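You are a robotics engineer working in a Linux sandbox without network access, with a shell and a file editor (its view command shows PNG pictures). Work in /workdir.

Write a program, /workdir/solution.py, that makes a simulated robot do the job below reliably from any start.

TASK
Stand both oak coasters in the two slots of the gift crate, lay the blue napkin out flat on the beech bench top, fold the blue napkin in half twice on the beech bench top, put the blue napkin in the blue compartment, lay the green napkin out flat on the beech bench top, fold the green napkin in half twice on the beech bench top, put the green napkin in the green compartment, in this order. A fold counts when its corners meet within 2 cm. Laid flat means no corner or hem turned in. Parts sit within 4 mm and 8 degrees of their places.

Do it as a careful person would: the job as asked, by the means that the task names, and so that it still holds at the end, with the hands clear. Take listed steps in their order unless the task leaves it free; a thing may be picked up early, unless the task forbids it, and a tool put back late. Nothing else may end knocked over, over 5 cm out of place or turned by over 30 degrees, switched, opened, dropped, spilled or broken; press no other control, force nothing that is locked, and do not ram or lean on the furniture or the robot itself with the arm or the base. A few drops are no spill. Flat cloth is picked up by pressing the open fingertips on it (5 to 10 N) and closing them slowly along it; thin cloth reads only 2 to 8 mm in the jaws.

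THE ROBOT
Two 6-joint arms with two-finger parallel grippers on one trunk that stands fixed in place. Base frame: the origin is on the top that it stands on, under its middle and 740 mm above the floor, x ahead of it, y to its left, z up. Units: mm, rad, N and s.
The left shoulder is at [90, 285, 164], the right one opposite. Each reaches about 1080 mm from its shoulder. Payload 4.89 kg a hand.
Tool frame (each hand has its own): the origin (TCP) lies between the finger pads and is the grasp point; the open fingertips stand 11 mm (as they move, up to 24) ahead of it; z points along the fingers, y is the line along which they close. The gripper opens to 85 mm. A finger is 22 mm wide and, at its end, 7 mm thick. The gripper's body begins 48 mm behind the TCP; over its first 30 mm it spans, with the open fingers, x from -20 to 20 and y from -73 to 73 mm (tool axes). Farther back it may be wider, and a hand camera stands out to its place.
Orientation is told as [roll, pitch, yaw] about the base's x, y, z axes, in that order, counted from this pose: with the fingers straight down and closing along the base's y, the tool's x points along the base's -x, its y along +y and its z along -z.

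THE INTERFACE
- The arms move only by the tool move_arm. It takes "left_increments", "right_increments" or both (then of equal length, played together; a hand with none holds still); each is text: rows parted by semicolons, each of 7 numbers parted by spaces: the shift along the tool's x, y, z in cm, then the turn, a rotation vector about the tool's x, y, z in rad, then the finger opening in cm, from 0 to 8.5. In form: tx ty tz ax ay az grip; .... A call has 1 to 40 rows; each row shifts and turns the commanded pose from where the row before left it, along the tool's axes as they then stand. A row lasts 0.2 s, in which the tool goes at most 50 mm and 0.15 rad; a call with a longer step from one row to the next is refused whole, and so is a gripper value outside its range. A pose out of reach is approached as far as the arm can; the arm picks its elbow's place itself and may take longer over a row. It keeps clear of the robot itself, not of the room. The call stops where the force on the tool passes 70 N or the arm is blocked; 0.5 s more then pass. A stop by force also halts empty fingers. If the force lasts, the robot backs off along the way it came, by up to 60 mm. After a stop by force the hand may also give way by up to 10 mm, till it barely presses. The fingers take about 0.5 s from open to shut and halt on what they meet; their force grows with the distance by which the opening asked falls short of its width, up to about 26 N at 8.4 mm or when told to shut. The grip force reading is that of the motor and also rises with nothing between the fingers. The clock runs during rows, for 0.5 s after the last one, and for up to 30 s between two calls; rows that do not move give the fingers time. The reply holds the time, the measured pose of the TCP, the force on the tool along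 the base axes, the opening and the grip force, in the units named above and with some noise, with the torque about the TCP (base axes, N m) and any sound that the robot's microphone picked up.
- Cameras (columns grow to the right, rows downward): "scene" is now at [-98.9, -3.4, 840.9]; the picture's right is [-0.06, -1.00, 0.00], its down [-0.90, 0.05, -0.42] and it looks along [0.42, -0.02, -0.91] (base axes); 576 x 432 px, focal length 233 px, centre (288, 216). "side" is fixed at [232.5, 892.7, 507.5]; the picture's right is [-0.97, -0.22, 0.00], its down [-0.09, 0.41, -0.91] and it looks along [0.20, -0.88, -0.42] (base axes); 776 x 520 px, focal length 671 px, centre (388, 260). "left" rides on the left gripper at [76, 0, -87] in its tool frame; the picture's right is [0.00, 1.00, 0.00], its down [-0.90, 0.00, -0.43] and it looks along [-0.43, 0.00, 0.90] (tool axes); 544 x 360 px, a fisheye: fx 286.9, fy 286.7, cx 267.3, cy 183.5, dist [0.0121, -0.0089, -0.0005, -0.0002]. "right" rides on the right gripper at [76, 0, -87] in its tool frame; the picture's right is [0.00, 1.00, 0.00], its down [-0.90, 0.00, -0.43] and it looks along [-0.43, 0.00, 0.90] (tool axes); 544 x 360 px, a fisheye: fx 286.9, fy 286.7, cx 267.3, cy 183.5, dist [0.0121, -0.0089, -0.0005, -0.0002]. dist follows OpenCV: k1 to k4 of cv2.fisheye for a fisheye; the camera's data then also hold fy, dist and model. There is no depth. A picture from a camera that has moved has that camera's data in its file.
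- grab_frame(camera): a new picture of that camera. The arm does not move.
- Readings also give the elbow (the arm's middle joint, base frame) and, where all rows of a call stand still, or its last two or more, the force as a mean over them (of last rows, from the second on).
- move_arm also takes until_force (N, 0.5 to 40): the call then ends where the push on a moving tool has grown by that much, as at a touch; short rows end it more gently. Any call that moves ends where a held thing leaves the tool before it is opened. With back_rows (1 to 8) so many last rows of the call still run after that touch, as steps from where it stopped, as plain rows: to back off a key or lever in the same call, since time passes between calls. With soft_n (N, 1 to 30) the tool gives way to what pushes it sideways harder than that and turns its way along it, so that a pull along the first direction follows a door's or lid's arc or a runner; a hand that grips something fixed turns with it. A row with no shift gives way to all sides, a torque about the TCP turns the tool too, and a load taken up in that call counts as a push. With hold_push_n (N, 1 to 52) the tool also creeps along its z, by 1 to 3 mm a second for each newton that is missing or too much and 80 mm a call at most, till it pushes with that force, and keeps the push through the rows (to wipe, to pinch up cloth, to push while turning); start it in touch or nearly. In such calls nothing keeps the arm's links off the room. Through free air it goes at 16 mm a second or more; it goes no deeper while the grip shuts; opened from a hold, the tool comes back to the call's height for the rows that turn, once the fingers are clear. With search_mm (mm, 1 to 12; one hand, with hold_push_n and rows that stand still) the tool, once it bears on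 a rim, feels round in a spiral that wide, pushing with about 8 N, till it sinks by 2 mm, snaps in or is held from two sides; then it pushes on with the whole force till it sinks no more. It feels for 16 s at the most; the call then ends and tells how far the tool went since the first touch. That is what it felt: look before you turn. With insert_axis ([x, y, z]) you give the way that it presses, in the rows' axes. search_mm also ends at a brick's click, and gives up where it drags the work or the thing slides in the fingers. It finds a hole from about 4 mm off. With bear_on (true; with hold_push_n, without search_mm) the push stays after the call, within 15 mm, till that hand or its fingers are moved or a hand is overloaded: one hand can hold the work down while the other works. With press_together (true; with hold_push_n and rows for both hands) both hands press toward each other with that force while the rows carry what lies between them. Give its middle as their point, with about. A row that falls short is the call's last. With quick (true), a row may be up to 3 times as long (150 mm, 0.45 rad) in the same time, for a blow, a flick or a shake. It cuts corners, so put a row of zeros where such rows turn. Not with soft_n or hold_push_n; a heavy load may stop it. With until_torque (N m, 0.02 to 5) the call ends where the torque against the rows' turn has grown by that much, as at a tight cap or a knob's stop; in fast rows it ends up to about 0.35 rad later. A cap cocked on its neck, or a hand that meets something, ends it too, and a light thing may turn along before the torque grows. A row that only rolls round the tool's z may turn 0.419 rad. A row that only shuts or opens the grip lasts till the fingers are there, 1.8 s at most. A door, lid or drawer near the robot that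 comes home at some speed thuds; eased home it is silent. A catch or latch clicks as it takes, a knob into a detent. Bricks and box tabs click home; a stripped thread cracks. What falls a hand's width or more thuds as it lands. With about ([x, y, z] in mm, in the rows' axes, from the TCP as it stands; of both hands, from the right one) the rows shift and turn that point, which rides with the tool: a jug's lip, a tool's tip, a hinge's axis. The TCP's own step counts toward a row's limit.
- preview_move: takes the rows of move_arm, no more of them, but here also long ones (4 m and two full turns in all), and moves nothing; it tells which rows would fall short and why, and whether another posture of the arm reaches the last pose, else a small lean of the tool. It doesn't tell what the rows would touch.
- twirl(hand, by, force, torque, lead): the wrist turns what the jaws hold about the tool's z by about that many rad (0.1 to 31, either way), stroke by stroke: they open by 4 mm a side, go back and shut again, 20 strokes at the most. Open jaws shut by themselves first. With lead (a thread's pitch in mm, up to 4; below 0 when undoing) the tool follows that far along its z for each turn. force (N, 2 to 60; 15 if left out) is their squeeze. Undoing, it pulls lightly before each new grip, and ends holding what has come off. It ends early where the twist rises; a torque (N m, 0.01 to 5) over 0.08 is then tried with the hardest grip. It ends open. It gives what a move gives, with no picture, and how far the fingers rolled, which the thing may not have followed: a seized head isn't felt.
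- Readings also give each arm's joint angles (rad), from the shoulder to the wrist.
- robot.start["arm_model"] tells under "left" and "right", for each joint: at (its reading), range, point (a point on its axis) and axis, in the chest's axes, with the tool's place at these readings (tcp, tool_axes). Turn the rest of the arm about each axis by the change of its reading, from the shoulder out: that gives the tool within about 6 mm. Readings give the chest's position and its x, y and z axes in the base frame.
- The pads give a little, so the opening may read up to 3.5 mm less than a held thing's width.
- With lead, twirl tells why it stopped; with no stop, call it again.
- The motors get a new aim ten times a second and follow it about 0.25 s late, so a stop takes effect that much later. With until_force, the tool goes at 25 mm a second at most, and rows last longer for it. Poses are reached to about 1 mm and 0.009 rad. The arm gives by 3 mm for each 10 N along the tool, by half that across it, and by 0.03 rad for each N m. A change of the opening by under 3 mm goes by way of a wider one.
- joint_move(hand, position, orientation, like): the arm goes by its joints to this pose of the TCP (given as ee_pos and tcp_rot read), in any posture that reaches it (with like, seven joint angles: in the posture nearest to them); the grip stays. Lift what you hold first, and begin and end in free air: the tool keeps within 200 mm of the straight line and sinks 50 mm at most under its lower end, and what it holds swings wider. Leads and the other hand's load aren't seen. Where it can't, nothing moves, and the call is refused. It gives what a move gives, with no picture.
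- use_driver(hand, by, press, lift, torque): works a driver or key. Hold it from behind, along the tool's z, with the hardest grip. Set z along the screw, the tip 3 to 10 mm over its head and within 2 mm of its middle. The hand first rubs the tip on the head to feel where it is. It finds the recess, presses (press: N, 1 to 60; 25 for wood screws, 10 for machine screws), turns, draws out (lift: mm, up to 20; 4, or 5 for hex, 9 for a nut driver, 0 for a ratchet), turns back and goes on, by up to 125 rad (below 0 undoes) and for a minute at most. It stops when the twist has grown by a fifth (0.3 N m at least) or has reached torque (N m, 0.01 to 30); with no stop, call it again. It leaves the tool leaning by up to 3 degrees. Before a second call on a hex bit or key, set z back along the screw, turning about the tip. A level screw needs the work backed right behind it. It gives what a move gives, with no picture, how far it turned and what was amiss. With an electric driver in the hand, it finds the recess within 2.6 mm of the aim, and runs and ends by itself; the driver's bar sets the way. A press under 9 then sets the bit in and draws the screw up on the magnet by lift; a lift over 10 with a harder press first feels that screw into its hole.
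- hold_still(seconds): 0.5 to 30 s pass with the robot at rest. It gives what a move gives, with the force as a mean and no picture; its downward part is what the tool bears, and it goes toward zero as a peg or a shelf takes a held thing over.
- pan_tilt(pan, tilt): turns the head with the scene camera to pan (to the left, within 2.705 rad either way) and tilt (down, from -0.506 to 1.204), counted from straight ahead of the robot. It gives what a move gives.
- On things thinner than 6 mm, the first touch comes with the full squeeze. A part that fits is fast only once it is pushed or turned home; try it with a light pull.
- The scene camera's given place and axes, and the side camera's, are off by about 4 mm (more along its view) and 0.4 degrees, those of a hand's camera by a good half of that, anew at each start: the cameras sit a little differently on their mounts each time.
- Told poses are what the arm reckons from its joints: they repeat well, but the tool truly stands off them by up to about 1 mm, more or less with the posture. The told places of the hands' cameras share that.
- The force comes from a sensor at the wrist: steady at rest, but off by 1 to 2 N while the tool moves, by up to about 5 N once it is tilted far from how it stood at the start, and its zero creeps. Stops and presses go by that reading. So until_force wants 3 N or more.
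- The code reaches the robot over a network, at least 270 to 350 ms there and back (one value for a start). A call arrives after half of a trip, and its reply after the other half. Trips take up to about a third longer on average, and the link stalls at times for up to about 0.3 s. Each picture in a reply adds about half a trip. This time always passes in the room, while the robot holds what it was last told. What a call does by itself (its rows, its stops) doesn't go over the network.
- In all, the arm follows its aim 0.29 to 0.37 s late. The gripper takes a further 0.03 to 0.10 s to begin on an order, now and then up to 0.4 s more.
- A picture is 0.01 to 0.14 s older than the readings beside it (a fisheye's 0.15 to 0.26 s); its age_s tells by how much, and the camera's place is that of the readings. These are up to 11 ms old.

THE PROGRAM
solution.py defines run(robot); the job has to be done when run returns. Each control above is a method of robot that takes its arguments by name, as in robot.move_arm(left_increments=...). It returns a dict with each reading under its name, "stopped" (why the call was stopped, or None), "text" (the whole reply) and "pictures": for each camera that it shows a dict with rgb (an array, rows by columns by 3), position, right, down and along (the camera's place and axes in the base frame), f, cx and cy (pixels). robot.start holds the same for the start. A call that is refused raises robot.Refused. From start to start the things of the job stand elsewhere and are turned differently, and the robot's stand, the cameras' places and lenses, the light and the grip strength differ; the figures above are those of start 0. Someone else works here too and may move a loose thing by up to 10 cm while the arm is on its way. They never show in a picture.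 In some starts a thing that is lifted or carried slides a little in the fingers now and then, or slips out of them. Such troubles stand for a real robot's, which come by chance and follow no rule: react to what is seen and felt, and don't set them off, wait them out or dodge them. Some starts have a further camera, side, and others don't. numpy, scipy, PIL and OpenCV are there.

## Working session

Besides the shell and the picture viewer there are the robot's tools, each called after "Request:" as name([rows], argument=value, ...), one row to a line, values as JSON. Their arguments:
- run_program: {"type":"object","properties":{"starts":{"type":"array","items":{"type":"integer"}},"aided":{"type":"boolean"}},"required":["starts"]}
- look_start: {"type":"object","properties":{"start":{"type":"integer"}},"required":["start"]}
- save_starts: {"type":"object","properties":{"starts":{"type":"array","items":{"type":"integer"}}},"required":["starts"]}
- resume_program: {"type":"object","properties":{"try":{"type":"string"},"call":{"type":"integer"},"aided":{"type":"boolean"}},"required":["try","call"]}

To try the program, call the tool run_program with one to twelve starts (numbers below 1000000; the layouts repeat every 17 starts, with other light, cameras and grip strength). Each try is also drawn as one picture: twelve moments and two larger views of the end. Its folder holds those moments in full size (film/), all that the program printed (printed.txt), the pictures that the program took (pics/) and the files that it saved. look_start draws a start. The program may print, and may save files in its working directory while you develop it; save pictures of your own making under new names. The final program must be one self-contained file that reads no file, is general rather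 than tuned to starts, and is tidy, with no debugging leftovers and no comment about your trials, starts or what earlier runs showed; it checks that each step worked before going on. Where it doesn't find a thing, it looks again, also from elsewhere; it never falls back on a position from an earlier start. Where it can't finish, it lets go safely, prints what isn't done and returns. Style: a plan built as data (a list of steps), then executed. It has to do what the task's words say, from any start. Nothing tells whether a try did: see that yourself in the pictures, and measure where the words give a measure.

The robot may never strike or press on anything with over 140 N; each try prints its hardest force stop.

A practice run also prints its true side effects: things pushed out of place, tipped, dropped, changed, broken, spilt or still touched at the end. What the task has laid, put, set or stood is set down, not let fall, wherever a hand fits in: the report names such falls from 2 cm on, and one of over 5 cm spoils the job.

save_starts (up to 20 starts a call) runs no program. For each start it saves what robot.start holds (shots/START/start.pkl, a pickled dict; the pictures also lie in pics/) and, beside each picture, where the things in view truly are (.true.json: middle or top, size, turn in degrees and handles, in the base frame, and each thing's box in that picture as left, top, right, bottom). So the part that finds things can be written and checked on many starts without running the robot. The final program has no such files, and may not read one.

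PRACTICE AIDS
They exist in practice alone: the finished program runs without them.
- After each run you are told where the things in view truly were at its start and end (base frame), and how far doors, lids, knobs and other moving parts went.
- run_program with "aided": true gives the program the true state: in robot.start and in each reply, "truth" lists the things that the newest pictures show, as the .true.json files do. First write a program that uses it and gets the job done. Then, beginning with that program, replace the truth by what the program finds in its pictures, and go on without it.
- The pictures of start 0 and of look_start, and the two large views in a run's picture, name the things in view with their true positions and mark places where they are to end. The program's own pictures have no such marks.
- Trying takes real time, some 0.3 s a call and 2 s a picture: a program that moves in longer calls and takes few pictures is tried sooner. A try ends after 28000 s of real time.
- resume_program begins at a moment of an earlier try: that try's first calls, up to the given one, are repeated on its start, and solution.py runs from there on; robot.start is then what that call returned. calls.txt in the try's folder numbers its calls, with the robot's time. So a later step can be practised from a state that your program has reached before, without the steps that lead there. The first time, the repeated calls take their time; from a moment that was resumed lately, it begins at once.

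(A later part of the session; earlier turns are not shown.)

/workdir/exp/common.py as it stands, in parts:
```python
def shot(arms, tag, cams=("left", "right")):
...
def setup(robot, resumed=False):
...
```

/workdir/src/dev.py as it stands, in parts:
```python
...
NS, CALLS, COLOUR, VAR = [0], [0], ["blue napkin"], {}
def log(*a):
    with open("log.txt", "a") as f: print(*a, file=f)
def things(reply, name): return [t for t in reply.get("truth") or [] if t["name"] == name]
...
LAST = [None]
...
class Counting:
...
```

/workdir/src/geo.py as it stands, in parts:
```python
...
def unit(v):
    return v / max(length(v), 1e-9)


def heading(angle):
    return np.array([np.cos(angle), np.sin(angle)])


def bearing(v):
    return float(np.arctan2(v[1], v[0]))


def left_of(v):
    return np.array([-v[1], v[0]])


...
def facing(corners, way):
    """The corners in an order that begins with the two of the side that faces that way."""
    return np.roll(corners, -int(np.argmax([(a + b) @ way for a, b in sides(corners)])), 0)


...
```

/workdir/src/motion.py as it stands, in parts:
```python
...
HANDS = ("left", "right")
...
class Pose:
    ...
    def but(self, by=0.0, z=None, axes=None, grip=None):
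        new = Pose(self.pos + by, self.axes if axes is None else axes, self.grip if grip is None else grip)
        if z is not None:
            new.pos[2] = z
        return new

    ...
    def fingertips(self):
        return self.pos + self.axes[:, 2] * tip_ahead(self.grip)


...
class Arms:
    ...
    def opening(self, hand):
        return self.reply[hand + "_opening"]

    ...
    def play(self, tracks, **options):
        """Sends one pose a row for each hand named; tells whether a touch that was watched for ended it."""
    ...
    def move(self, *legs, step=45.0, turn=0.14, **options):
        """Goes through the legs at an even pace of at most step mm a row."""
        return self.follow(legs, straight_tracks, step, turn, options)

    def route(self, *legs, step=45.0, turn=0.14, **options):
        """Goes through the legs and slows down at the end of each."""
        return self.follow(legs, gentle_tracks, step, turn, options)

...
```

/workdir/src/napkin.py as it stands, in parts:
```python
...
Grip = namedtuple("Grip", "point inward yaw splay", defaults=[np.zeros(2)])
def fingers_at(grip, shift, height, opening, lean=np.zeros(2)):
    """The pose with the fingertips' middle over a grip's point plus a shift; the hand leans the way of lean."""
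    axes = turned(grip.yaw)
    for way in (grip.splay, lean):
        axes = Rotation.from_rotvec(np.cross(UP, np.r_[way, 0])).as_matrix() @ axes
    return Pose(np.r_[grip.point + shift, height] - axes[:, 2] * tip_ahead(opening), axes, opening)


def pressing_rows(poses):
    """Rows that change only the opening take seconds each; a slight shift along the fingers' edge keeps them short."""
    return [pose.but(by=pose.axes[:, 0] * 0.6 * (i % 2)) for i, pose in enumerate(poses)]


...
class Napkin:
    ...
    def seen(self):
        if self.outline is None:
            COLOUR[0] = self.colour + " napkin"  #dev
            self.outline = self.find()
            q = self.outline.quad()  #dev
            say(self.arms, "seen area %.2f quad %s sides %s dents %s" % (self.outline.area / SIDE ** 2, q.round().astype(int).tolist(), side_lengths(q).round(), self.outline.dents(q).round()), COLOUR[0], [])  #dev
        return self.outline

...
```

```bash
cd /workdir; cat src/sight.py src/bench.py
```

```text
from geo import *  #src
# ---------------------------------------------------------------- seeing cloth

def log_colours(view):
    """Brightness, redness and blueness as logarithms, counted from those of the bench."""
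    r, g, b = cv2.split(np.log(cv2.GaussianBlur(view.rgb.astype(np.float32), (0, 0), 0.6) + 4))
    colours = np.dstack([g, r - g, b - g])
    wood = colours[(r - b > 0.35) & (r - b < 1.0) & (r - g > 0.1) & (r - g < 0.36) & (g > np.percentile(g, 40))]
    return colours - np.median(wood if len(wood) > 500 else colours.reshape(-1, 3), axis=0)


def colour_mask(view, colour, zoom=1):
    """Where a picture, enlarged by zoom, shows blue or green."""
    smooth = cv2.GaussianBlur(view.rgb.astype(np.float32), (0, 0), 0.7)
    r, g, b = cv2.split(cv2.resize(smooth, None, fx=zoom, fy=zoom, interpolation=cv2.INTER_LINEAR))
    if colour == "blue":
        mask = (b > 1.1 * r + 4) & (b > 1.03 * g + 2)
    else:
        mask = (g > r + 2) & (g > 1.12 * b + 3)
    return cv2.morphologyEx(mask.astype(np.uint8), cv2.MORPH_OPEN, np.ones((3, 3), np.uint8))


def contours_of(mask):
    contours, _ = cv2.findContours(mask, cv2.RETR_EXTERNAL, cv2.CHAIN_APPROX_NONE)
    return [contour for contour in contours if len(contour) > 40]


# A convex corner of an outline; doubt is near 0 for a crisp right angle.
Corner = namedtuple("Corner", "index tip inward doubt")


class Outline:
    """The edge of a cloth on the bench, counter-clockwise in steps of 2 mm."""

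    def __init__(self, points):
        if cross(points, np.roll(points, -1, 0)).sum() < 0:
            points = points[::-1]
        for _ in range(2):
            points = (np.roll(points, 1, 0) + points + np.roll(points, -1, 0)) / 3
        ring = np.vstack([points, points[:1]])
        way = np.r_[0, np.cumsum(np.linalg.norm(np.diff(ring, axis=0), axis=1))]
        marks = np.arange(0, way[-1], 2.0)
        self.points = np.stack([np.interp(marks, way, ring[:, k]) for k in range(2)], 1)
        self.polygon = self.points.astype(np.float32)
        moments = cv2.moments(self.polygon)
        self.area = moments["m00"]
        self.middle = np.array([moments["m10"], moments["m01"]]) / max(self.area, 1e-9)

    def stretch(self, first, last):
        count = len(self.points)
        return self.points[(first + np.arange((last - first) % count + 1)) % count]

    def depth(self, point):
        """How far a point lies inside (negative: outside)."""
        return cv2.pointPolygonTest(self.polygon, (float(point[0]), float(point[1])), True)

    def box(self):
        """The corners, counter-clockwise, of the smallest rectangle round it."""
        corners = cv2.boxPoints(cv2.minAreaRect(self.polygon)).astype(float)
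        return corners if cross(corners[1] - corners[0], corners[2] - corners[1]) > 0 else corners[::-1]

    def quad(self):
        """The corners, counter-clockwise, where lines through its four sides meet."""
        corners = self.box()
        for _ in range(2):
            lines = []
            for a, b in sides(corners):
                along, off = (self.points - a) @ (b - a) / length(b - a) ** 2, cross(unit(b - a), self.points - a)
                side = (along > 0.14) & (along < 0.86) & (off < 35)
                if side.sum() < 8:
                    return self.box()
                lines.append(fit_line(self.points[side])[:2])
            corners = np.array([meeting(*lines[k - 1], *lines[k]) for k in range(4)])
        return corners

    def dents(self, corners):
        """For each side of a quad, how far the cloth falls short of it at the worst, its corners included."""
        return np.array([max(-self.depth(point) for point in np.linspace(a, b, 15)) for a, b in sides(corners)])

    def corners(self):
        p = self.points
        back, on = np.roll(p, 9, 0) - p, np.roll(p, -9, 0) - p
        angles = np.arctan2(cross(on, back), (on * back).sum(1)) % (2 * np.pi)
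        sharpest = angles <= ndimage.minimum_filter1d(angles, 17, mode="wrap")
        found = []
        for i in np.nonzero(sharpest & (angles < np.radians(145)))[0]:
            a, u, rough_a = fit_line(self.stretch(i - 16, i - 3)[::-1])
            b, v, rough_b = fit_line(self.stretch(i + 3, i + 16))
            if abs(cross(u, v)) > 0.2:
                meet = meeting(a, u, b, v)
                blunt = np.linalg.norm(self.stretch(i - 4, i + 4) - meet, axis=1).min()
                skew = abs(np.degrees(np.arccos(u @ v)) - 88)
                doubt = skew / 12 + (max(blunt - 2, 0) + 2 * (rough_a + rough_b)) / 2.5
                found.append(Corner(i, meet if blunt < 6 else p[i], unit(u + v), doubt))
        return found

    def hems(self):
        """Stretches from corner to corner that may be a whole hem, each with the doubt that it is one."""
        corners, found = self.corners(), []
        for a in corners:
            for b in corners:
                span = length(b.tip - a.tip)
                if SIDE - 55 < span < SIDE + 13:
                    bow = np.abs(cross(unit(b.tip - a.tip), self.stretch(a.index, b.index) - a.tip)).max()
                    better, worse = sorted([a.doubt, b.doubt])
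                    found.append((better + min(worse, 6) / 2 + bow / 8 + max(SIDE - 5 - span, 0) / 15, a.tip, b.tip))
        return found


def patches(view, mask, colour, z):
    """Outlines of the parts of a colour mask, at twice the picture's size, that lie at height z; teal is not blue."""
    blueness, found = log_colours(view)[..., 2], []
    for contour in contours_of(mask):
        filled = cv2.drawContours(np.zeros_like(mask), [contour], 0, 1, -1)[::2, ::2] > 0
        points = view.on_level((contour[:, 0] - 0.5) / 2, z)
        if filled.any() and np.abs(points).max() < 1200 and (colour != "blue" or np.median(blueness[filled]) > 0.41):
            found.append(Outline(points))
    return [outline for outline in found if outline.area > 2500]


def silhouette(view, backdrop, colour):
    """Where a hanging napkin may be: its colour, or, as grazing light bleaches it, a change from the backdrop."""
    rows, columns = np.indices(view.rgb.shape[:2])
    source = backdrop.project(view.pos + 1500 * view.rays(np.stack([columns, rows], -1))).astype(np.float32)
    before = cv2.remap(backdrop.rgb, source, None, cv2.INTER_LINEAR, borderMode=cv2.BORDER_REPLICATE)
    before, now = (np.log(cv2.GaussianBlur(rgb.astype(np.float32), (0, 0), 0.7) + 12) for rgb in (before, view.rgb))
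    coloured = colour_mask(view, colour) > 0
    now -= np.median((now - before)[~coloured & (before.max(-1) < np.log(250))], axis=0)
    near = np.ones((3, 3), np.uint8)
    change = np.maximum(cv2.erode(before, near) - now, now - cv2.dilate(before, near)).max(-1)
    changed = (change > 0.16) & (ndimage.distance_transform_edt(~coloured) < 45)
    mask = cv2.morphologyEx((changed | coloured).astype(np.uint8), cv2.MORPH_CLOSE, np.ones((5, 7), np.uint8))
    return cv2.dilate(mask, np.ones((3, 9), np.uint8))


def carve(shots):
    """The points that all silhouettes allow, counted from the hold and in axes that turn with the holding hand."""
    span = np.arange(-135.0, 136.0, 3.0)
    cells = grid(span, span, -np.arange(90.0, 360.0, 3.0))
    points = cells.reshape(-1, 3)
    left = np.arange(len(points))
    for view, mask, hold, yaw in shots:
        pixels = np.round(view.project(hold + points[left] @ spin(yaw).T)).astype(int)
        pixels = np.clip(pixels, 0, np.array(mask.shape[::-1]) - 1)
        left = left[mask[pixels[:, 1], pixels[:, 0]] > 0]
    solid = np.zeros(len(points), bool)
    solid[left] = True
    labels, count = ndimage.label(solid.reshape(cells.shape[:3]), np.ones((3, 3, 3)))
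    return points[labels.ravel() == 1 + np.bincount(labels.ravel())[1:].argmax()] if count else points[:0]


# ---------------------------------------------------------------- seeing the crate and the coasters

def mirrored(*boxes):
    """Boxes (x, y, length, width, weight) together with their mirror images in both axes."""
    return [(sx * x, sy * y, *rest) for x, y, *rest in boxes for sx in (1, -1) for sy in (1, -1)]


FLOOR_PATTERN = [box for colour, own in (("green", np.array([1, 0])), ("blue", np.array([0, 1]))) for box in (
    (0, COMPARTMENT_Y[colour], 150, 150, own / 150 ** 2), (0, COMPARTMENT_Y[colour], 220, 216, -own / 220 ** 2 / 2))]
BLOCK_PATTERN = mirrored((65.5, SLOT_Y, 37, 11.7, 1 / 1200), (65.5, SLOT_Y, 47, 21.7, -1 / 2830),
                         (87, 110, 6, 160, -1 / 4800), (87, 110, 14, 160, 1 / 11200))
EDGE_PATTERN = [(-2.5, 0, 86, 10, 1.6 / 860), (-2.5, 0, 98, 22, -0.6 / 860)]  # its far chamfer is out of sight


def draw_pattern(boxes, half, cell):
    """The sum of weighted boxes as an array that is centred on the origin."""
    marks = [np.arange(-n, n + 1) * cell for n in np.ceil(half / cell)]
    pattern = 0.0
    for x, y, long, wide, weight in boxes:
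        cover = [np.clip((size / 2 - np.abs(m - mid)) / cell + 0.5, 0, 1)
                 for m, mid, size in zip(marks, (x, y), (long, wide))]
        pattern = pattern + np.outer(*cover)[..., None] * np.atleast_1d(weight) * cell ** 2
    return pattern.astype(np.float32)


def peak(values, index):
    """The place of a maximum between samples."""
    if not 0 < index < len(values) - 1:
        return float(index)
    before, top, after = values[index - 1:index + 2]
    return index + 0.5 * (before - after) / min(before - 2 * top + after, -1e-9)


def match(view, image, boxes, z, guess, reach, turns, cell):
    """The place near a guess at which a pattern of boxes at height z fits an image best."""
    half = np.max([(abs(x) + long / 2, abs(y) + wide / 2) for x, y, long, wide, _ in boxes], axis=0)
    pattern = draw_pattern(boxes, half, cell)
    steps = np.ceil(np.broadcast_to(reach, 2) / cell)
    points = grid(*[np.arange(-n, n + 1) * cell for n in np.ceil(half / cell) + steps])
    found = []
    for turn in turns:
        frame = Place(guess.middle, guess.yaw + turn)
        scores = cv2.matchTemplate(view.sample(image, frame.at(points), z), pattern, cv2.TM_CCORR)
        i, j = np.unravel_index(scores.argmax(), scores.shape)
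        shift = (np.array([peak(scores[:, j], i), peak(scores[i], j)]) - steps) * cell
        found.append(Place(frame.at(shift), frame.yaw, float(scores[i, j])))
    scores = np.array([place.score for place in found])
    best = found[scores.argmax()]
    turn = np.interp(peak(scores, scores.argmax()), range(len(turns)), turns)
    return Place(best.middle, guess.yaw + turn, best.score)


def spot_crate(view, guess, reach, turns):
    """The crate's rough place, by the colours of its two compartments."""
    floors = np.dstack([colour_mask(view, colour) for colour in ("green", "blue")]).astype(np.float32)
    return match(view, floors, FLOOR_PATTERN, (RIM_TOP + FLOOR_TOP) / 2, guess, reach, turns, 5.0)


def measure_crate(view, guess):
    """The crate's exact place, by the pale blocks at the ends of its slots and by its dark rim."""
    brightness = np.clip(log_colours(view)[..., 0], -0.9, 0.0)
    rough = match(view, brightness, BLOCK_PATTERN, RIM_TOP, guess, (25, 11), degrees_within(9, 1.5), 1.5)
    return match(view, brightness, BLOCK_PATTERN, RIM_TOP, rough, 3, degrees_within(1.2, 0.4), 0.5)


def find_edge(view, likeness, guess, reach, turns):
    """The top edge of an upright coaster, given how much each pixel looks like it."""
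    rough = match(view, likeness, EDGE_PATTERN, COASTER_TOP, guess, reach, turns, 2.5)
    return match(view, likeness, EDGE_PATTERN, COASTER_TOP, rough, 6, degrees_within(6, 1.5), 0.8)
from motion import *  #src
from sight import *  #src
# ---------------------------------------------------------------- the bench

FLOOR_POINTS = grid(*[np.arange(-COMPARTMENT, COMPARTMENT + 1, 1.5)] * 2)


def hang_pose(holder, yaw=0.0):
    """Where a hand holds a napkin up for the other one."""
    return Pose([345.0, 160.0 * OUTWARD[holder], 540.0], turned(yaw), 0)


def lookout(taker):
    """From where a hand looks at the napkin that the other one holds up."""
    yaw = halfway(taker).yaw(taker)
    return Pose([*(hang_pose(OTHER[taker]).pos[:2] - 175 * heading(yaw)), 315], turned(yaw, -1.15), OPEN)


class Bench:
    """What the cameras have told of the bench and the crate."""

    def __init__(self, arms):
        self.arms = arms
        self.camera_error = np.zeros(3)  # of the left hand's camera, in its tool's axes
        self.camera_checked = False
        self.crate = self.crate_view = None
        self.obstacles = []  # low things that the fingers keep off, each a place and half its size
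        self.bare_floors = {}
        self.backdrops = {}

    def look(self, camera):
        view = View(self.arms.robot.grab_frame(camera=camera)["pictures"][camera])  #final
        view = snap(self.arms, camera)  #dev
        if camera == "left":
            view.pos -= self.arms.aim["left"].axes @ self.camera_error
        return view

    def search_crate(self):
        """The crate's rough place, as the head's camera sees it."""
        for pan in (None, 0.0, 0.5, -0.5):
            if pan is not None:
                self.arms.route({hand: parked(hand).but(grip=self.arms.aim[hand].grip) for hand in HANDS})
                self.arms.robot.pan_tilt(pan=pan, tilt=1.15)
            crate = spot_crate(self.look("scene"), Place([400, 0], 0), 400, degrees_within(180, 6))
            log("spot", crate.middle, crate.yaw, crate.score)  #dev
            if crate.score > 1.0:
                return crate
        raise Trouble("the crate is not to be seen")

    def look_at_crate(self, turn=0.0):
        """Finds the crate's exact place from above, with the left hand."""
        self.crate = self.crate or self.search_crate()
        for _ in range(4):
            guess, yaw = self.crate, self.crate.yaw + turn
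            above = Pose([*(guess.middle + 15 * heading(yaw)), 200], turned(yaw), self.arms.aim["left"].grip)
            aside = parked("right").but(by=[0, min(guess.middle[1], 0), 0])
            self.arms.route({"left": above, "right": aside})
            self.crate_view = self.look("left")
            rough = spot_crate(self.crate_view, guess, 130, degrees_within(30, 5))
            self.crate = measure_crate(self.crate_view, rough) if rough.score > 0.9 else self.search_crate()
            log("crate", self.crate.middle, "%.1f deg, scores %.2f %.2f" % (np.degrees(self.crate.yaw), rough.score, self.crate.score), "true", truth(self.arms, "plywood gift crate"))  #dev
            if rough.score > 0.9 and length(self.crate.middle - guess.middle) < 20:
                return self.crate
        raise Trouble("the crate could not be measured")

    def check_camera(self):
        """Finds how far the left hand's camera is off: its error turns with the hand, the crate does not."""
        from_behind, from_before = self.look_at_crate(-np.pi), self.look_at_crate()
        error = (from_before.middle - from_behind.middle) / 2
        log("camera error", error)  #dev
        if length(error) < 12:
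            self.camera_error = self.arms.aim["left"].axes.T @ np.r_[error, 0]
            self.camera_checked = True

    def note_backgrounds(self):
        """Takes the pictures against which a napkin shows up later: in its compartment and hanging in the air."""
        self.look_at_crate()
        self.bare_floors = {colour: self.floor_brightness(colour) for colour in COMPARTMENT_Y}
        for taker in HANDS:
            self.arms.route({OTHER[taker]: hang_pose(OTHER[taker]).but(grip=OPEN), taker: halfway(taker)},
                            {taker: lookout(taker)})
            self.backdrops[taker] = self.look(taker)
            self.arms.route({taker: halfway(taker)})
        self.arms.route({hand: parked(hand) for hand in HANDS})

    def crate_colour(self, xs, ys):
        """The colour of a part of the crate's top in the last look at it."""
        colours = self.crate_view.sample(log_colours(self.crate_view), self.crate.at(grid(xs, ys)), RIM_TOP)
        return np.median(colours, axis=(0, 1))

    def compartment(self, colour):
        return Place(self.crate.at([0, COMPARTMENT_Y[colour]]), self.crate.yaw)

    def floor_brightness(self, colour):
        points = self.compartment(colour).at(FLOOR_POINTS)
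        return self.crate_view.sample(log_colours(self.crate_view)[..., 0], points, FLOOR_TOP + 4)

    def contents(self, colour):
        """The outline of what lies in a compartment, by the change from its bare floor; None if nothing does."""
        change = cv2.GaussianBlur(self.floor_brightness(colour) - self.bare_floors[colour], (0, 0), 1.0)
        np.save("change_%s_%d" % (colour, NS[0]), change)  #dev
        mask = cv2.morphologyEx((np.abs(change) > 0.08).astype(np.uint8), cv2.MORPH_OPEN, np.ones((7, 7), np.uint8))
        found = [Outline(self.compartment(colour).at(FLOOR_POINTS[contour[:, 0, 1], contour[:, 0, 0]]))
                 for contour in contours_of(mask)]
        return max((outline for outline in found if outline.area > 2500), key=lambda o: o.area, default=None)

    def has_room(self, hand, point, yaw, opening):
        """Whether an upright hand reaches down to a point, clear of the crate's walls and of the coasters."""
        frame = Place(point, yaw)
        fingers = frame.at(grid([-13, 13], np.linspace(-1, 1, 5) * (opening / 2 + 9)))
        body = frame.at([(-100, 0), (-76, -25), (-76, 25), (-50, 0), *grid([-20, 20], [-73, -36, 0, 36, 73]).reshape(-1, 2)])
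        within = any(np.abs(self.compartment(colour).local(fingers)).max() < COMPARTMENT - 5 for colour in COMPARTMENT_Y)
        return (length(point - ARM_BASE[hand]) > 262 and 85 < point[0] < 660
                and abs(yaw - mid_yaw(hand, point)) < 2.9
                and (within or self.crate.clearance(fingers, CRATE) > 4)
                and self.crate.clearance(body, (52, 30)) > 0
                and all(place.clearance(fingers, half) > 0 for place, half in self.obstacles))
```

```bash
cd /workdir; cat src/plan.py src/dev.py src/devrun.py exp/common.py exp/e18.py exp/e19.py tools/build.py tools/brief.py tools/looks.py tools/crop.py
```

```text
from coasters import *  #src
from napkin import *  #src
# ---------------------------------------------------------------- the plan

# act is repeated until done tells so, at most tries times. Should ready no longer hold, the plan goes back by so many steps.
Step = namedtuple("Step", "text act done tries ready back", defaults=[lambda: True, 0])


def make_plan(bench, coasters, moves):
    plan = [Step("find the crate", bench.check_camera, lambda: bench.camera_checked, 3)]
    for name, slot in (("right", -SLOT_Y), ("left", SLOT_Y)):
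        plan.append(Step(f"stand a coaster in the {name} slot",
                         partial(coasters.stand, slot), partial(coasters.stands_in, slot), 5))
    plan.append(Step("look the bench over", bench.note_backgrounds, lambda: len(bench.backdrops) == len(HANDS), 3))
    for colour in ("blue", "green"):
        napkin, name = Napkin(moves, colour), f"the {colour} napkin"
        plan += [Step(f"lay {name} out flat", napkin.open_up, napkin.is_flat, 30),
                 Step(f"fold {name} in half", napkin.fold_once, napkin.is_halved, 8, napkin.is_flat, 1),
                 Step(f"fold {name} in half again", napkin.fold_again, napkin.is_quartered, 10, napkin.is_halved, 2),
                 Step(f"put {name} in its compartment", napkin.stow, napkin.is_stowed, 6, napkin.is_quartered, 3)]
    return plan


def let_go(arms, coasters, moves):
    """Sets down whatever is still held and takes both hands aside."""
    for _ in range(3):
        try:
            coasters.put_back()
            moves.set_down()
            return arms.park()
        except (Trouble, arms.robot.Refused) as trouble:
            print("While letting go:", trouble)
            log("LETGO", trouble)  #dev


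def run(robot):
    arms = Arms(robot)
    bench = Bench(arms)
    coasters, moves = Coasters(bench), ClothMoves(bench)
    plan = make_plan(bench, coasters, moves)
    index, tries_left = 0, [step.tries for step in plan]
    index = dev_start(arms, bench, plan)  #dev
    while index < len(plan):
        step = plan[index]
        if arms.reply["t"] > VAR["limit"]: break  #dev
        try:
            if step.done():
                log("DONE", step.text, "t", arms.reply["t"], "call", CALLS[0])  #dev
                index += 1
            elif tries_left[index] <= 0:
                break
            elif not step.ready():
                log("BACK from", step.text, "call", CALLS[0])  #dev
                index -= step.back
            else:
                log("ACT", step.text, "t", arms.reply["t"], "call", CALLS[0])  #dev
                step.act()
                tries_left[index] -= 1
        except (Trouble, robot.Refused) as trouble:
            print(f"Trouble at '{step.text}': {trouble}")  #final
            log("TROUBLE", step.text, trouble)  #dev
            let_go(arms, coasters, moves)
            tries_left[index] -= 1
            if tries_left[index] < 0:
                break
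    let_go(arms, coasters, moves)
    print("Not done: " + "; ".join(step.text for step in plan[index:]) if index < len(plan) else "All done.")
    log("END", index, "t", arms.reply["t"])  #dev
# ---- development helpers (not part of the final program)
import os, time, json, inspect, traceback
from PIL import Image
np.set_printoptions(precision=1, suppress=True, linewidth=250)
NS, CALLS, COLOUR, VAR = [0], [0], ["blue napkin"], {}
def log(*a):
    with open("log.txt", "a") as f: print(*a, file=f)
def things(reply, name): return [t for t in reply.get("truth") or [] if t["name"] == name]
def truth(arms, name):
    return [(np.array(t["own_corners"]).astype(int).tolist(), t["lies_open"], t["top_z"]) if "own_corners" in t else (t["centre"], t.get("yaw"), t.get("tilt")) for t in things(LAST[0] or arms.reply, name)]
LAST = [None]
def say(arms, tag, name, hands=("left", "right")):
    r = arms.reply
    s = " ".join("%s %s o%.1f f%s" % (h[0].upper(), np.round(r[h + "_ee_pos"]).astype(int).tolist(), r[h + "_opening"], np.round(r[h + "_wrist_force"]).astype(int).tolist()) for h in hands)
    log(tag, "t", r["t"], s, "TRUE", str(truth(arms, name)).replace(" ", ""))
def snap(arms, cam):
    q = arms.robot.grab_frame(camera=cam)
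    NS[0] += 1
    os.makedirs("snaps", exist_ok=True)
    base = "snaps/%03d_%s_%s" % (NS[0], inspect.stack()[2].function.replace("_", ""), cam)
    p = q["pictures"][cam]
    Image.fromarray(p["rgb"]).save(base + ".png")
    d = {k: (v.tolist() if hasattr(v, "tolist") else v) for k, v in p.items() if k != "rgb"}
    d["truth"] = q.get("truth"); d["t"] = arms.reply["t"]; d["call"] = CALLS[0]; d["colour"] = COLOUR[0]
    json.dump(d, open(base + ".json", "w"))
    return View(p)
def start_no(): return int(os.getcwd().split("start")[-1].split("_")[0])
class Counting:
    def __init__(self, robot): self._r = robot
    def __getattr__(self, k):
        f = getattr(self._r, k)
        if k not in ("move_arm", "grab_frame", "pan_tilt", "hold_still"): return f
        def g(**kw):
            CALLS[0] += 1
            LAST[0] = f(**kw)
            return LAST[0]
        return g
def dev_start(arms, bench, plan): return 0
plain_run = run
def run(robot):
    st = start_no()
    VAR.update(limit=1100, press2=9.0, end=35.0, pin=[8.0, 14.0][st % 2],
               tips=[[(0, 30, 0.0), (0.7, 40, np.pi / 2)], [(0, 40, np.pi / 2), (0.7, 30, 0.0)], [(0, 16, np.pi / 2), (0.7, 22, 0.0)]][st % 3])
    log(VAR)
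    try: plain_run(Counting(robot))
    except Exception: log("CRASH", traceback.format_exc()[-900:]); print("crash")
def shot(arms, tag, cams=("left", "right")):
    for cam in cams:
        q = arms.robot.grab_frame(camera=cam); NS[0] += 1
        base = "snaps/%03d_%s_%s" % (NS[0], tag, cam); p = q["pictures"][cam]
        os.makedirs("snaps", exist_ok=True); Image.fromarray(p["rgb"]).save(base + ".png")
        d = {k: (v.tolist() if hasattr(v, "tolist") else v) for k, v in p.items() if k != "rgb"}
        d["truth"] = q.get("truth"); d["t"] = arms.reply["t"]; d["call"] = CALLS[0]; d["colour"] = COLOUR[0]
        json.dump(d, open(base + ".json", "w"))


def run_no(): return int(os.getcwd().split("/")[-1].split("_")[0])
def true_open(arms):
    t = truth(arms, COLOUR[0]); return t[0][1] if t else 0
def setup(robot, resumed=False):
    arms = Arms(robot); bench = Bench(arms); moves = ClothMoves(bench); coasters = Coasters(bench)
    nap = Napkin(moves, "blue")
    if resumed:
        LAST[0] = robot.start
        c = things(robot.start, "plywood gift crate")[0]
        bench.crate = Place(c["centre"][:2], 0.0); nap.handled = True
    def act(text, f, look=True):
        log("ACT", text, "napkin t", arms.reply["t"], "call", CALLS[0])
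        try: f()
        except (Trouble, robot.Refused) as e:
            log("TROUBLE", e); let_go(arms, coasters, moves)
        nap.outline = None
        if look: nap.seen()
    return arms, bench, moves, nap, act
def shot(arms, tag, cams=("left", "right")):
    for cam in cams:
        q = arms.robot.grab_frame(camera=cam); NS[0] += 1
        base = "snaps/%03d_%s_%s" % (NS[0], tag, cam); p = q["pictures"][cam]
        os.makedirs("snaps", exist_ok=True); Image.fromarray(p["rgb"]).save(base + ".png")
        d = {k: (v.tolist() if hasattr(v, "tolist") else v) for k, v in p.items() if k != "rgb"}
        d["truth"] = q.get("truth"); d["t"] = arms.reply["t"]; d["call"] = CALLS[0]; d["colour"] = COLOUR[0]
        json.dump(d, open(base + ".json", "w"))

def hem_grips(a, b):
    along = unit(b - a)
    inward, yaw = left_of(along), nearest_angle(bearing(along), 0, np.pi)
    ends = sorted([a + 20 * along + VAR["depth"] * inward, b - 20 * along + VAR["depth"] * inward], key=lambda end: end @ heading(yaw))
    return {hand: Grip(end, inward, yaw) for hand, end in zip(HANDS if yaw < 0 else HANDS[::-1], ends)}

def lay_by_hem(self, grips, turn_over):
    arms = self.arms
    shot(arms, "a-pinched")
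    near, far = grips.values()
    middle, half = (near.point + far.point) / 2, length(far.point - near.point) / 2 - 4
    way = np.array([0.0, np.sign(cross(near.inward, heading(near.yaw))) * (-1 if turn_over else 1)])
    goal = np.array([WORK_SPOT[0] - 5, -190 * way[1]])
    def swung(part, z):
        frame = Place(middle + (goal - middle) * part ** np.array([0.6, 2.0]), near.yaw * (1 - part))
        return {hand: Pose([*frame.at([x, 0]), z], turned(frame.yaw), 0) for hand, x in zip(grips, (-half, half))}
    arms.route(swung(0, 250), step=35)
    arms.move(*[swung(part, 265) for part in ramp(max(abs(near.yaw) / 0.13, length(goal - middle) / 25, 7))])
    self.draw_taut(30)
    shot(arms, "b-hanging")
    taut = self.grips_now(HANDS, -way)
    def at(gone, height):
        return {hand: fingers_at(grip, way * gone, height, 0) for hand, grip in taut.items()}
    hang, flap = SIDE - VAR["depth"] - 20, VAR["depth"] - 20
    end = 330 - VAR["depth"]
    arms.move(at(0, hang + 25), at(30, hang + 5), at(110, hang - 25), at(end - 18, 28 + flap), at(end, 18 + flap), at(end - VAR["back"], 4), step=16)
    say(arms, "down", COLOUR[0])
    shot(arms, "c-down")
    grips = self.grips_now(HANDS, -way)
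    arms.holding.clear()
    opening, slide, press = VAR["un"]
    steps = [0] * 5 + list(np.linspace(0, opening, 12)) + [opening] * 2
    arms.play({hand: pressing_rows([fingers_at(grip, -grip.inward * (slide * gap / 2), 4, gap) for gap in steps]) for hand, grip in grips.items()}, hold_push_n=press)
    say(arms, "opened", COLOUR[0])
    shot(arms, "d-opened")
    arms.move({hand: arms.aim[hand].but(by=[0, 0, 25]) for hand in grips}, step=8)
    shot(arms, "e-lifted")
    arms.route({hand: arms.aim[hand].but(z=130) for hand in grips}, step=30)
    return way
ClothMoves.lay_by_hem = lay_by_hem

def stretch(nap):
    arms = nap.arms
    a, b, c, d = facing(nap.take_in_hand().quad(), heading(np.pi / 2))   # a far left, b near left, c near right, d far right
    for part in (0.16, 0.84):
        p, q = b + (a - b) * part, c + (d - c) * part
        out = unit(p - q)
        slack = SIDE - length(p - q)
        def at(gone, z):
            return {"left": fingers_at(Grip(p - 4 * out, -out, bearing(-out)), out * gone, z, 50), "right": fingers_at(Grip(q + 4 * out, out, bearing(out)), -out * gone, z, 50)}
        arms.route(at(0, 110), at(0, 25))
        arms.move(at(0, 4), step=7)
        legs = [at(g, 4) for g in [0] * 5 + list(np.linspace(0, max(slack, 0) / 2 + VAR["over"], 8)) + [max(slack, 0) / 2 + VAR["over"]] * 2]
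        arms.play({hand: pressing_rows([leg[hand] for leg in legs]) for hand in HANDS}, hold_push_n=5)
        say(arms, "stretched %.0f" % slack, COLOUR[0])
        arms.move({hand: arms.aim[hand].but(by=[0, 0, 12]) for hand in HANDS}, step=4)
        arms.route({hand: arms.aim[hand].but(z=125) for hand in HANDS})

def true_open(arms):
    t = truth(arms, COLOUR[0]); return t[0][1] if t else 0

def run(robot):
    st = start_no(); robot = Counting(robot)
    VAR.update(limit=1100, press2=[9.0, 5.0][st % 2], end=35.0, pin=[8.0, 14.0][st % 2], tips=[(0, 16, np.pi / 2), (0.7, 22, 0.0)], over=[3, 6][st // 4 % 2])
    VAR.update([dict(depth=32, back=10, un=(44, 1.0, 4)), dict(depth=45, back=20, un=(64, 1.0, 6)), dict(depth=32, back=0, un=(56, 0.0, 9)), dict(depth=45, back=8, un=(70, 0.5, 9))][st % 4])
    log(VAR)
    arms = Arms(robot); bench = Bench(arms); moves = ClothMoves(bench); coasters = Coasters(bench)
    nap = Napkin(moves, "blue")
    def act(text, f):
        log("ACT", text, "napkin t", arms.reply["t"], "call", CALLS[0])
        try: f()
        except (Trouble, robot.Refused) as e:
            log("TROUBLE", e); let_go(arms, coasters, moves)
        nap.outline = None; nap.seen()
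    try:
        bench.check_camera(); bench.note_backgrounds(); nap.seen()
        for k in range(4):
            act("lay", nap.open_up)
            if true_open(arms) > 0.82 and nap.hem_lays: break
        else: return
        act("stretch", lambda: stretch(nap))
        if true_open(arms) < 0.9: return
        act("fold", nap.fold_once)
        if arms.reply["t"] > 300: return
        def f2():
            grips = nap.second_fold(nap.take_in_hand().quad())
            nap.pinch(grips, opening=[45.0, 45.0, 60.0][st % 3], press=VAR["press2"], level=4.0)
            shot(arms, "f-pinched2")
            moves.halve(grips, np.array([300.0, 0.0]), level=4.0, lean=0.4)
        act("fold again", f2)
        if true_open(arms) > 0.32: return
        log("ACT put napkin t", arms.reply["t"], "call", CALLS[0]); nap.stow(); nap.is_stowed()
    except Exception: log("CRASH", traceback.format_exc()[-900:]); print("crash")
def fold2(nap, opening, press_r, press_l, zl, together=False):
    arms, moves = nap.arms, nap.moves
    grips = nap.second_fold(nap.take_in_hand().quad())
    def at(hand, z, gap=opening): return fingers_at(grips[hand], 0, z, gap)
    arms.route(*[{hand: at(hand, z) for hand in grips} for z in (125, 22)])
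    arms.move({"right": at("right", 8), "left": at("left", 8 if press_l else zl)}, step=5, until_force=8)
    gaps = list(np.linspace(opening, 0, 11)) + [0, 0]
    def close(hands, press):
        rows = {h: pressing_rows([at(h, arms.aim[h].fingertips()[2], g) for g in [opening] * (6 if press else 1) + gaps]) for h in hands}
        arms.play(rows, **(dict(hold_push_n=press) if press else {}))
    if together: close(HANDS, press_r)
    else:
        close(["right"], press_r); say(arms, "half", COLOUR[0]); shot(arms, "f-half", ["left"])
        close(["left"], press_l)
    say(arms, "pinched", COLOUR[0]); shot(arms, "g-pinched", ["left"])
    arms.holding = {h: CLOTH_HOLD for h in HANDS}
    hang = 125 - opening / 2
    end = np.array([300.0, 0.0]); way = grips["left"].inward
    start = (sum(g.point for g in grips.values()) / 2 - end) @ way
    ends = {h: g._replace(point=g.point - way * start) for h, g in grips.items()}
    arms.route(*[{h: fingers_at(g, way * gone, z, 0) for h, g in ends.items()} for gone, z in ((start, hang + 30), (-150, hang + 35))], step=20)
    say(arms, "lifted", COLOUR[0])
    moves.drape(ends, way, [(-140, hang + 15, 0), (-100, hang - 5, 0.33), (-30, 30, 1)], 4.0, 0.4)

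def run(robot):
    robot = Counting(robot); arms, bench, moves, nap, act = setup(robot, True)
    v = [dict(opening=70, press_r=6, press_l=0, zl=7), dict(opening=70, press_r=6, press_l=0, zl=7), dict(opening=70, press_r=6, press_l=0, zl=7)][(run_no() - 19) % 3]
    log(v)
    try: act("fold again", lambda: fold2(nap, **v))
    except Exception: log("CRASH", traceback.format_exc()[-900:]); print("crash")
import sys,re
# build.py [final] [devrun file]: concatenates src into solution.py
final='final' in sys.argv
extra=[a for a in sys.argv[1:] if a.endswith('.py')]
def source(p): return open('/workdir/exp/common.py').read()+open(extra[0]).read() if p=='devrun' and extra else open('/workdir/src/%s.py'%p).read()
parts=['geo']+([] if final else ['dev'])+['motion','sight','bench','coasters','napkin','plan']
out=[]
for p in parts+([] if final else ['devrun']):
    lines=[]
    for l in source(p).rstrip('\n').split('\n'):
        if l.endswith('#src') or l.endswith('#dev' if final else '#final'): continue
        lines.append(re.sub(r'\s+#final$','',l))
    out.append('\n'.join(lines))
open('/workdir/solution.py','w').write('\n\n\n'.join(out)+'\n')
compile(open('/workdir/solution.py').read(),'solution.py','exec')
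print('built',sum(o.count('\n')+3 for o in out),'lines')
import sys,glob,re
# brief.py 'runglob' : one line for each action
for d in sorted(glob.glob('/workdir/runs/'+sys.argv[1])):
    print('==',d.split('/')[-1])
    line=''
    for l in open(d+'/log.txt'):
        l=l.strip()
        if l.startswith('ACT'):
            if 'napkin' not in l: continue
            if line: print(line)
            kind='STRETCH' if 'stretch' in l else 'F2' if 'again' in l else 'F1' if 'fold' in l else 'PUT' if 'put' in l else 'lay'
            line='%s %s c%s'%(kind,l.split(' t ')[1].split('.')[0],l.split()[-1])
        elif l.startswith('tip '): line+=' SHAKE'
        elif l.startswith('take:'): line+=' len'+l.split()[2]
        elif l.startswith(('pinched','taken')): line+=' p'+'/'.join(re.findall(r' o([\d.]+)',l))
        elif l.startswith('seen'):
            m=re.match(r'seen area ([\d.]+) quad .* sides \[(.*?)\] dents \[(.*?)\].*TRUE (.*)',l)
            tr=eval(m.group(4))
            t=''
            if tr and len(tr[0][0])==4:
                import numpy as np
                c=np.array(tr[0][0]); t=' T %.2f top%d z%s'%(tr[0][1],tr[0][2],''.join('%d,'%z for z in c[:,2]))
                if line.startswith('F1'): t+=' gaps %d %d'%tuple(sorted([np.linalg.norm(c[i]-c[j]) for i in range(4) for j in range(i)])[:2])
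                if line.startswith(('F2','PUT')): t+=' gap %d'%max([np.linalg.norm(c[i]-c[j]) for i in range(4) for j in range(i)])
            line+=' -> a%s s%s d%d%s'%(m.group(1),'/'.join(m.group(2).replace('.','').split()),max(float(x) for x in m.group(3).split()),t)
        elif l.startswith('contents'): line+=' '+l[:230]
        elif l.startswith('TROUBLE'): line+=' TROUBLE:'+l[-36:]
        elif l.startswith(('ASTRAY','STOP','CRASH','LETGO','END')): line+=' '+l[:70]
        elif l.startswith('BACK'): line+=' BACK'
        elif l.startswith('DONE') and 'napkin' in l: line+=' OK'
    print(line)
import sys,glob,json,os,numpy as np,cv2
from PIL import Image, ImageDraw
sys.path.insert(0,'/workdir/src')
from geo import *
# looks.py 'runglob' tag first count [mm per px] : top views of the work spot, a row (or column) for each start
runs=sorted(glob.glob('/workdir/runs/'+sys.argv[1])); tag=sys.argv[2]; first,count=int(sys.argv[3]),int(sys.argv[4]); res=float(sys.argv[5]) if len(sys.argv)>5 else 1.6
cols=int(sys.argv[6]) if len(sys.argv)>6 else count
tiles=[]
for d in runs:
    fs=sorted(glob.glob(d+'/snaps/*%s*.png'%tag))[first:first+count]
    for k in range(count):
        n=int(320/res)
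        if k>=len(fs): tiles.append(Image.new('RGB',(n,n))); continue
        f=fs[k]; j=json.load(open(f[:-3]+'json')); j['rgb']=np.array(Image.open(f).convert('RGB')); v=View(j)
        t=[t for t in j.get('truth') or [] if t['name']==j['colour']]
        c=np.array(t[0]['own_corners'],float) if t else None
        if t: mid=np.array(t[0]['centre'][:2]) if 'centre' in t[0] else c[:,:2].mean(0)
        else: mid=np.array([230,0])
        m=(np.arange(n)-n/2)*res
        P=grid(mid[0]-m,mid[1]-m)
        im=v.sample(v.rgb,P,3.0).astype(np.float32)
        im=np.clip(255*(im/255)**0.7,0,255).astype(np.uint8)
        i=Image.fromarray(im); dr=ImageDraw.Draw(i)
        if t:
            for q in c:
                u,w=n/2+(mid[1]-q[1])/res,n/2+(mid[0]-q[0])/res
                dr.ellipse([u-2,w-2,u+2,w+2],fill=(255,0,0) if q[2]<4 else (255,255,0))
        dr.text((2,2),'%s #%s %s'%(d.split('/')[-1].replace('_start','/'),os.path.basename(f)[:3],'%.2f top%d'%(t[0]['lies_open'],t[0]['top_z']) if t else ''),fill=(0,0,0))
        tiles.append(i)
w=tiles[0].width
W=Image.new('RGB',(w*cols,w*((len(tiles)+cols-1)//cols)))
for k,i in enumerate(tiles): W.paste(i,((k%cols)*w,(k//cols)*w))
W.save('/workdir/view/a.png'); print(W.size)
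import sys,glob,os
from PIL import Image, ImageDraw
# crop.py cols scale x0,y0,x1,y1 run_start:pattern ...
cols,sc=int(sys.argv[1]),float(sys.argv[2]); box=[int(a) for a in sys.argv[3].split(',')]
ims=[]
for a in sys.argv[4:]:
    r,p=a.split(':'); n,s=r.split('_')
    for f in sorted(glob.glob('/workdir/runs/%s_start%s/snaps/*%s*.png'%(n,s,p))):
        i=Image.open(f).convert('RGB').crop(box); i=i.resize((int(i.width*sc),int(i.height*sc)),Image.LANCZOS)
        ImageDraw.Draw(i).text((3,3),f.split('/')[3].split('start')[1]+' '+os.path.basename(f)[:-4],fill=(255,0,255)); ims.append(i)
w,h=ims[0].size
W=Image.new('RGB',(w*cols,h*((len(ims)+cols-1)//cols)))
for k,i in enumerate(ims): W.paste(i,((k%cols)*w,(k//cols)*h))
W.save('/workdir/view/a.png')
```

```bash
cd /workdir; ls runs/019_start8/snaps runs/020_start10/snaps; cat runs/019_start8/log.txt runs/020_start10/log.txt; python3 tools/crop.py 2 1.2 0,0,544,360 019_8:f-half 019_8:g-pinched 020_10:f-half 020_10:g-pinched
```

```text
runs/019_start8/snaps:
001_lookat_left.json
001_lookat_left.png
002_f-half_left.json
002_f-half_left.png
003_g-pinched_left.json
003_g-pinched_left.png
004_lookat_left.json
004_lookat_left.png

runs/020_start10/snaps:
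001_lookat_left.json
001_lookat_left.png
002_f-half_left.json
002_f-half_left.png
003_g-pinched_left.json
003_g-pinched_left.png
004_lookat_left.json
004_lookat_left.png
{'opening': 70, 'press_r': 6, 'press_l': 0, 'zl': 7}
ACT fold again napkin t 204.9 call 0
seen area 0.50 quad [[82, -48], [330, -79], [350, 43], [94, 75]] sides [250. 123. 258. 123.] dents [1. 4. 4. 3.] t 206.6  TRUE [([[97,75,1],[92,76,3],[342,46,1],[348,44,1]],0.5,8.0)]
half t 218.5 L [220, 38, 23] o70.8 f[-1, 0, 0] R [209, -45, 27] o2.8 f[0, 0, 2] TRUE [([[98,47,1],[94,45,3],[329,17,2],[338,18,1]],0.43,27.0)]
pinched t 228.2 L [220, 39, 31] o2.8 f[-1, 0, 0] R [209, -45, 27] o2.8 f[2, 2, 7] TRUE [([[106,56,1],[107,57,4],[323,27,2],[334,23,1]],0.41,27.0)]
lifted t 232.2 L [155, 48, 148] o2.8 f[-1, 1, 0] R [144, -36, 146] o2.8 f[1, 0, 0] TRUE [([[149,51,5],[139,54,12],[172,43,15],[150,44,3]],0.08,146.0)]
down t 236.5 L [312, 26, 34] o2.8 f[0, 0, 1] R [302, -56, 32] o2.8 f[0, 0, 0] TRUE [([[187,48,3],[190,47,5],[205,44,1],[186,42,1]],0.24,33.0)]
seen area 0.26 quad [[191, 46], [194, -85], [322, -69], [320, 53]] sides [131. 128. 122. 129.] dents [8. 8. 4. 4.] t 245.5  TRUE [([[186,48,3],[190,47,5],[205,44,1],[186,42,1]],0.26,14.0)]
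{'opening': 70, 'press_r': 6, 'press_l': 0, 'zl': 7}
ACT fold again napkin t 241.5 call 0
seen area 0.49 quad [[99, -58], [347, -62], [354, 61], [98, 64]] sides [247. 123. 257. 122.] dents [1. 5. 5. 5.] t 243.3  TRUE [([[358,56,3],[99,60,2],[105,60,1],[361,56,2]],0.51,9.0)]
half t 260.0 L [226, 40, 24] o70.3 f[1, 0, -1] R [224, -42, 26] o6.0 f[0, 0, 5] TRUE [([[350,28,4],[107,33,2],[111,35,1],[355,30,2]],0.43,27.0)]
pinched t 279.0 L [226, 42, 32] o8.8 f[0, 0, 0] R [224, -42, 27] o6.0 f[0, 0, 3] TRUE [([[344,36,3],[122,51,2],[123,50,1],[354,30,2]],0.41,27.0)]
lifted t 283.0 L [151, 44, 149] o8.8 f[0, 0, 0] R [149, -40, 148] o6.0 f[0, 0, 0] TRUE [([[164,53,7],[143,37,22],[147,48,18],[171,48,1]],0.08,148.0)]
down t 287.4 L [310, 40, 35] o8.8 f[-1, 0, 0] R [308, -43, 33] o2.9 f[-1, 0, 0] TRUE [([[188,53,3],[198,39,7],[197,44,7],[173,44,1]],0.26,34.0)]
seen area 0.28 quad [[169, 53], [193, -78], [326, -56], [309, 65]] sides [133. 135. 122. 141.] dents [10. 10.  3.  9.] t 296.5  TRUE [([[187,53,4],[198,39,7],[196,44,7],[173,44,1]],0.29,14.0)]
```

View /workdir/view/a.png

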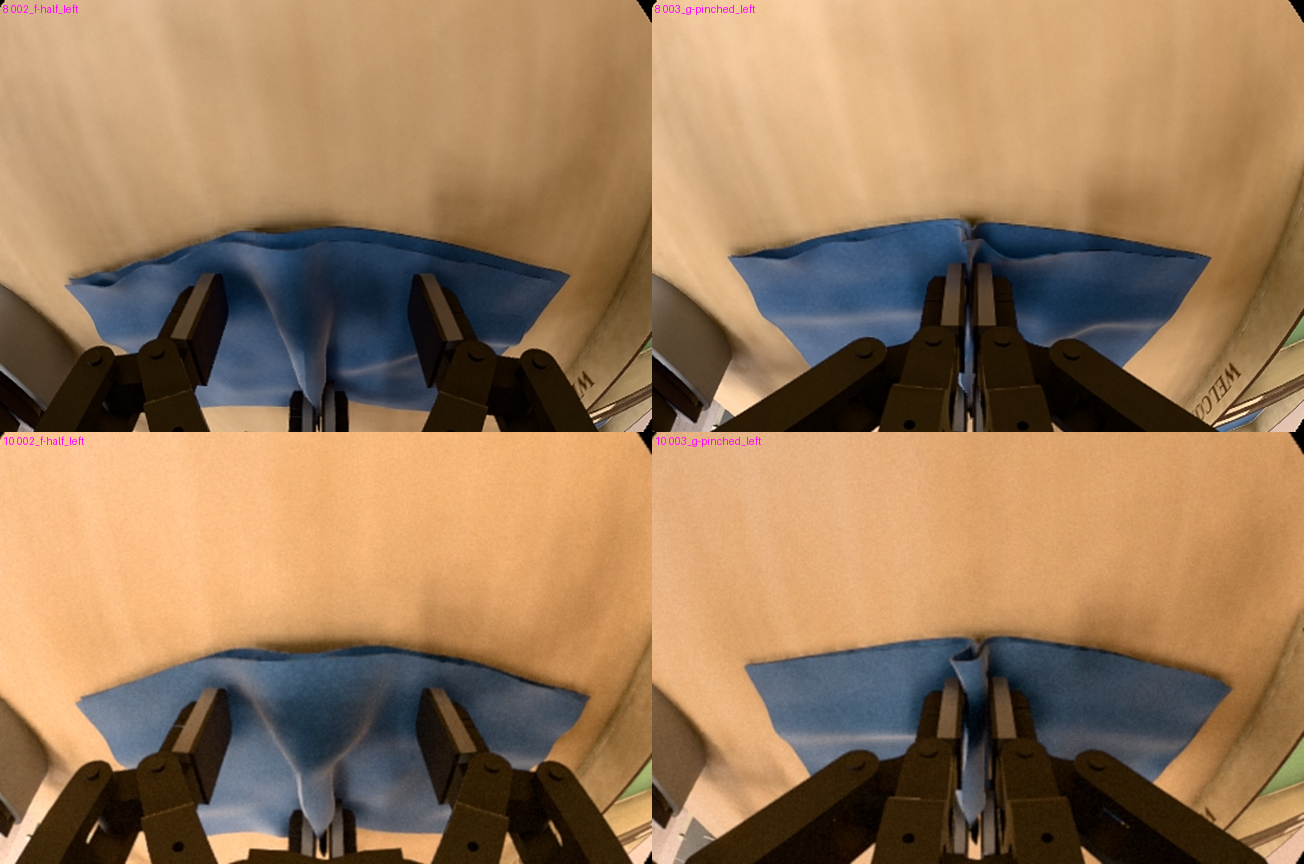

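```bash
cd /workdir; cat >> exp/common.py <<'EOF'
def true_corners(arms):
    return np.array(things(LAST[0], COLOUR[0])[0]["own_corners"], float)
EOF
cat > exp/e21.py <<'EOF'
def trial(nap, quad, opening, press, depth, sl=0.15, sr=0.15, rows=10):
    arms, moves = nap.arms, nap.moves
    a, b, c, d = facing(quad, heading(0))
    left, right = (b + c) / 2, (a + d) / 2
    along = unit(left - right); way = -left_of(along)
    grips = {"left": Grip(left - depth * along, way, bearing(-along), sl * along), "right": Grip(right + 18 * along, way, bearing(along), -sr * along)}
    def at(hand, z, gap=opening): return fingers_at(grips[hand], 0, z, gap)
    c0 = true_corners(arms)
    order = sorted(range(4), key=lambda i: (c0[i, 0] > 220, c0[i, 2]))
    arms.route(*[{hand: at(hand, z) for hand in grips} for z in ((125, 22) if arms.aim["left"].pos[2] > 100 else (22,))])
    arms.move({h: at(h, 7) for h in grips}, step=5)
    def rows_for(gaps): return {h: pressing_rows([at(h, arms.aim[h].fingertips()[2], g) for g in gaps]) for h in HANDS}
    arms.play(rows_for([opening] * 10), hold_push_n=press)
    z0 = [round(arms.aim[h].fingertips()[2], 1) for h in HANDS]
    arms.play(rows_for(list(np.linspace(opening, 0, rows)) + [0, 0]), hold_push_n=press)
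    c1 = true_corners(arms)
    log("op %d press %.1f depth %d splay %.2f rows %d" % (opening, press, depth, sl, rows), "z0", z0, "z1", [round(arms.aim[h].fingertips()[2], 1) for h in HANDS], "open", [arms.opening(h) for h in HANDS], "moved", [(c1 - c0)[i, :2].round().astype(int).tolist() for i in order])
    shot(arms, "pinched", ["left"])
    arms.play(rows_for([0] * 2 + list(np.linspace(0, opening + 4, rows)) + [opening + 4]), hold_push_n=press)
    arms.move({h: arms.aim[h].but(by=[0, 0, 20]) for h in HANDS}, step=7)
    log("    after", [true_corners(arms)[i].round().astype(int).tolist() for i in order])

def run(robot):
    robot = Counting(robot); arms, bench, moves, nap, act = setup(robot, True)
    try:
        quad = nap.seen().quad()
        for v in [(45, 2, 22), (45, 3.5, 22), (45, 1, 22), (45, 5, 13), (45, 2, 13), (70, 2, 22), (45, 7, 22)]:
            trial(nap, quad, *v)
    except Exception: log("CRASH", traceback.format_exc()[-900:]); print("crash")
EOF
python3 tools/build.py exp/e21.py
```

```text
built 1416 lines
```

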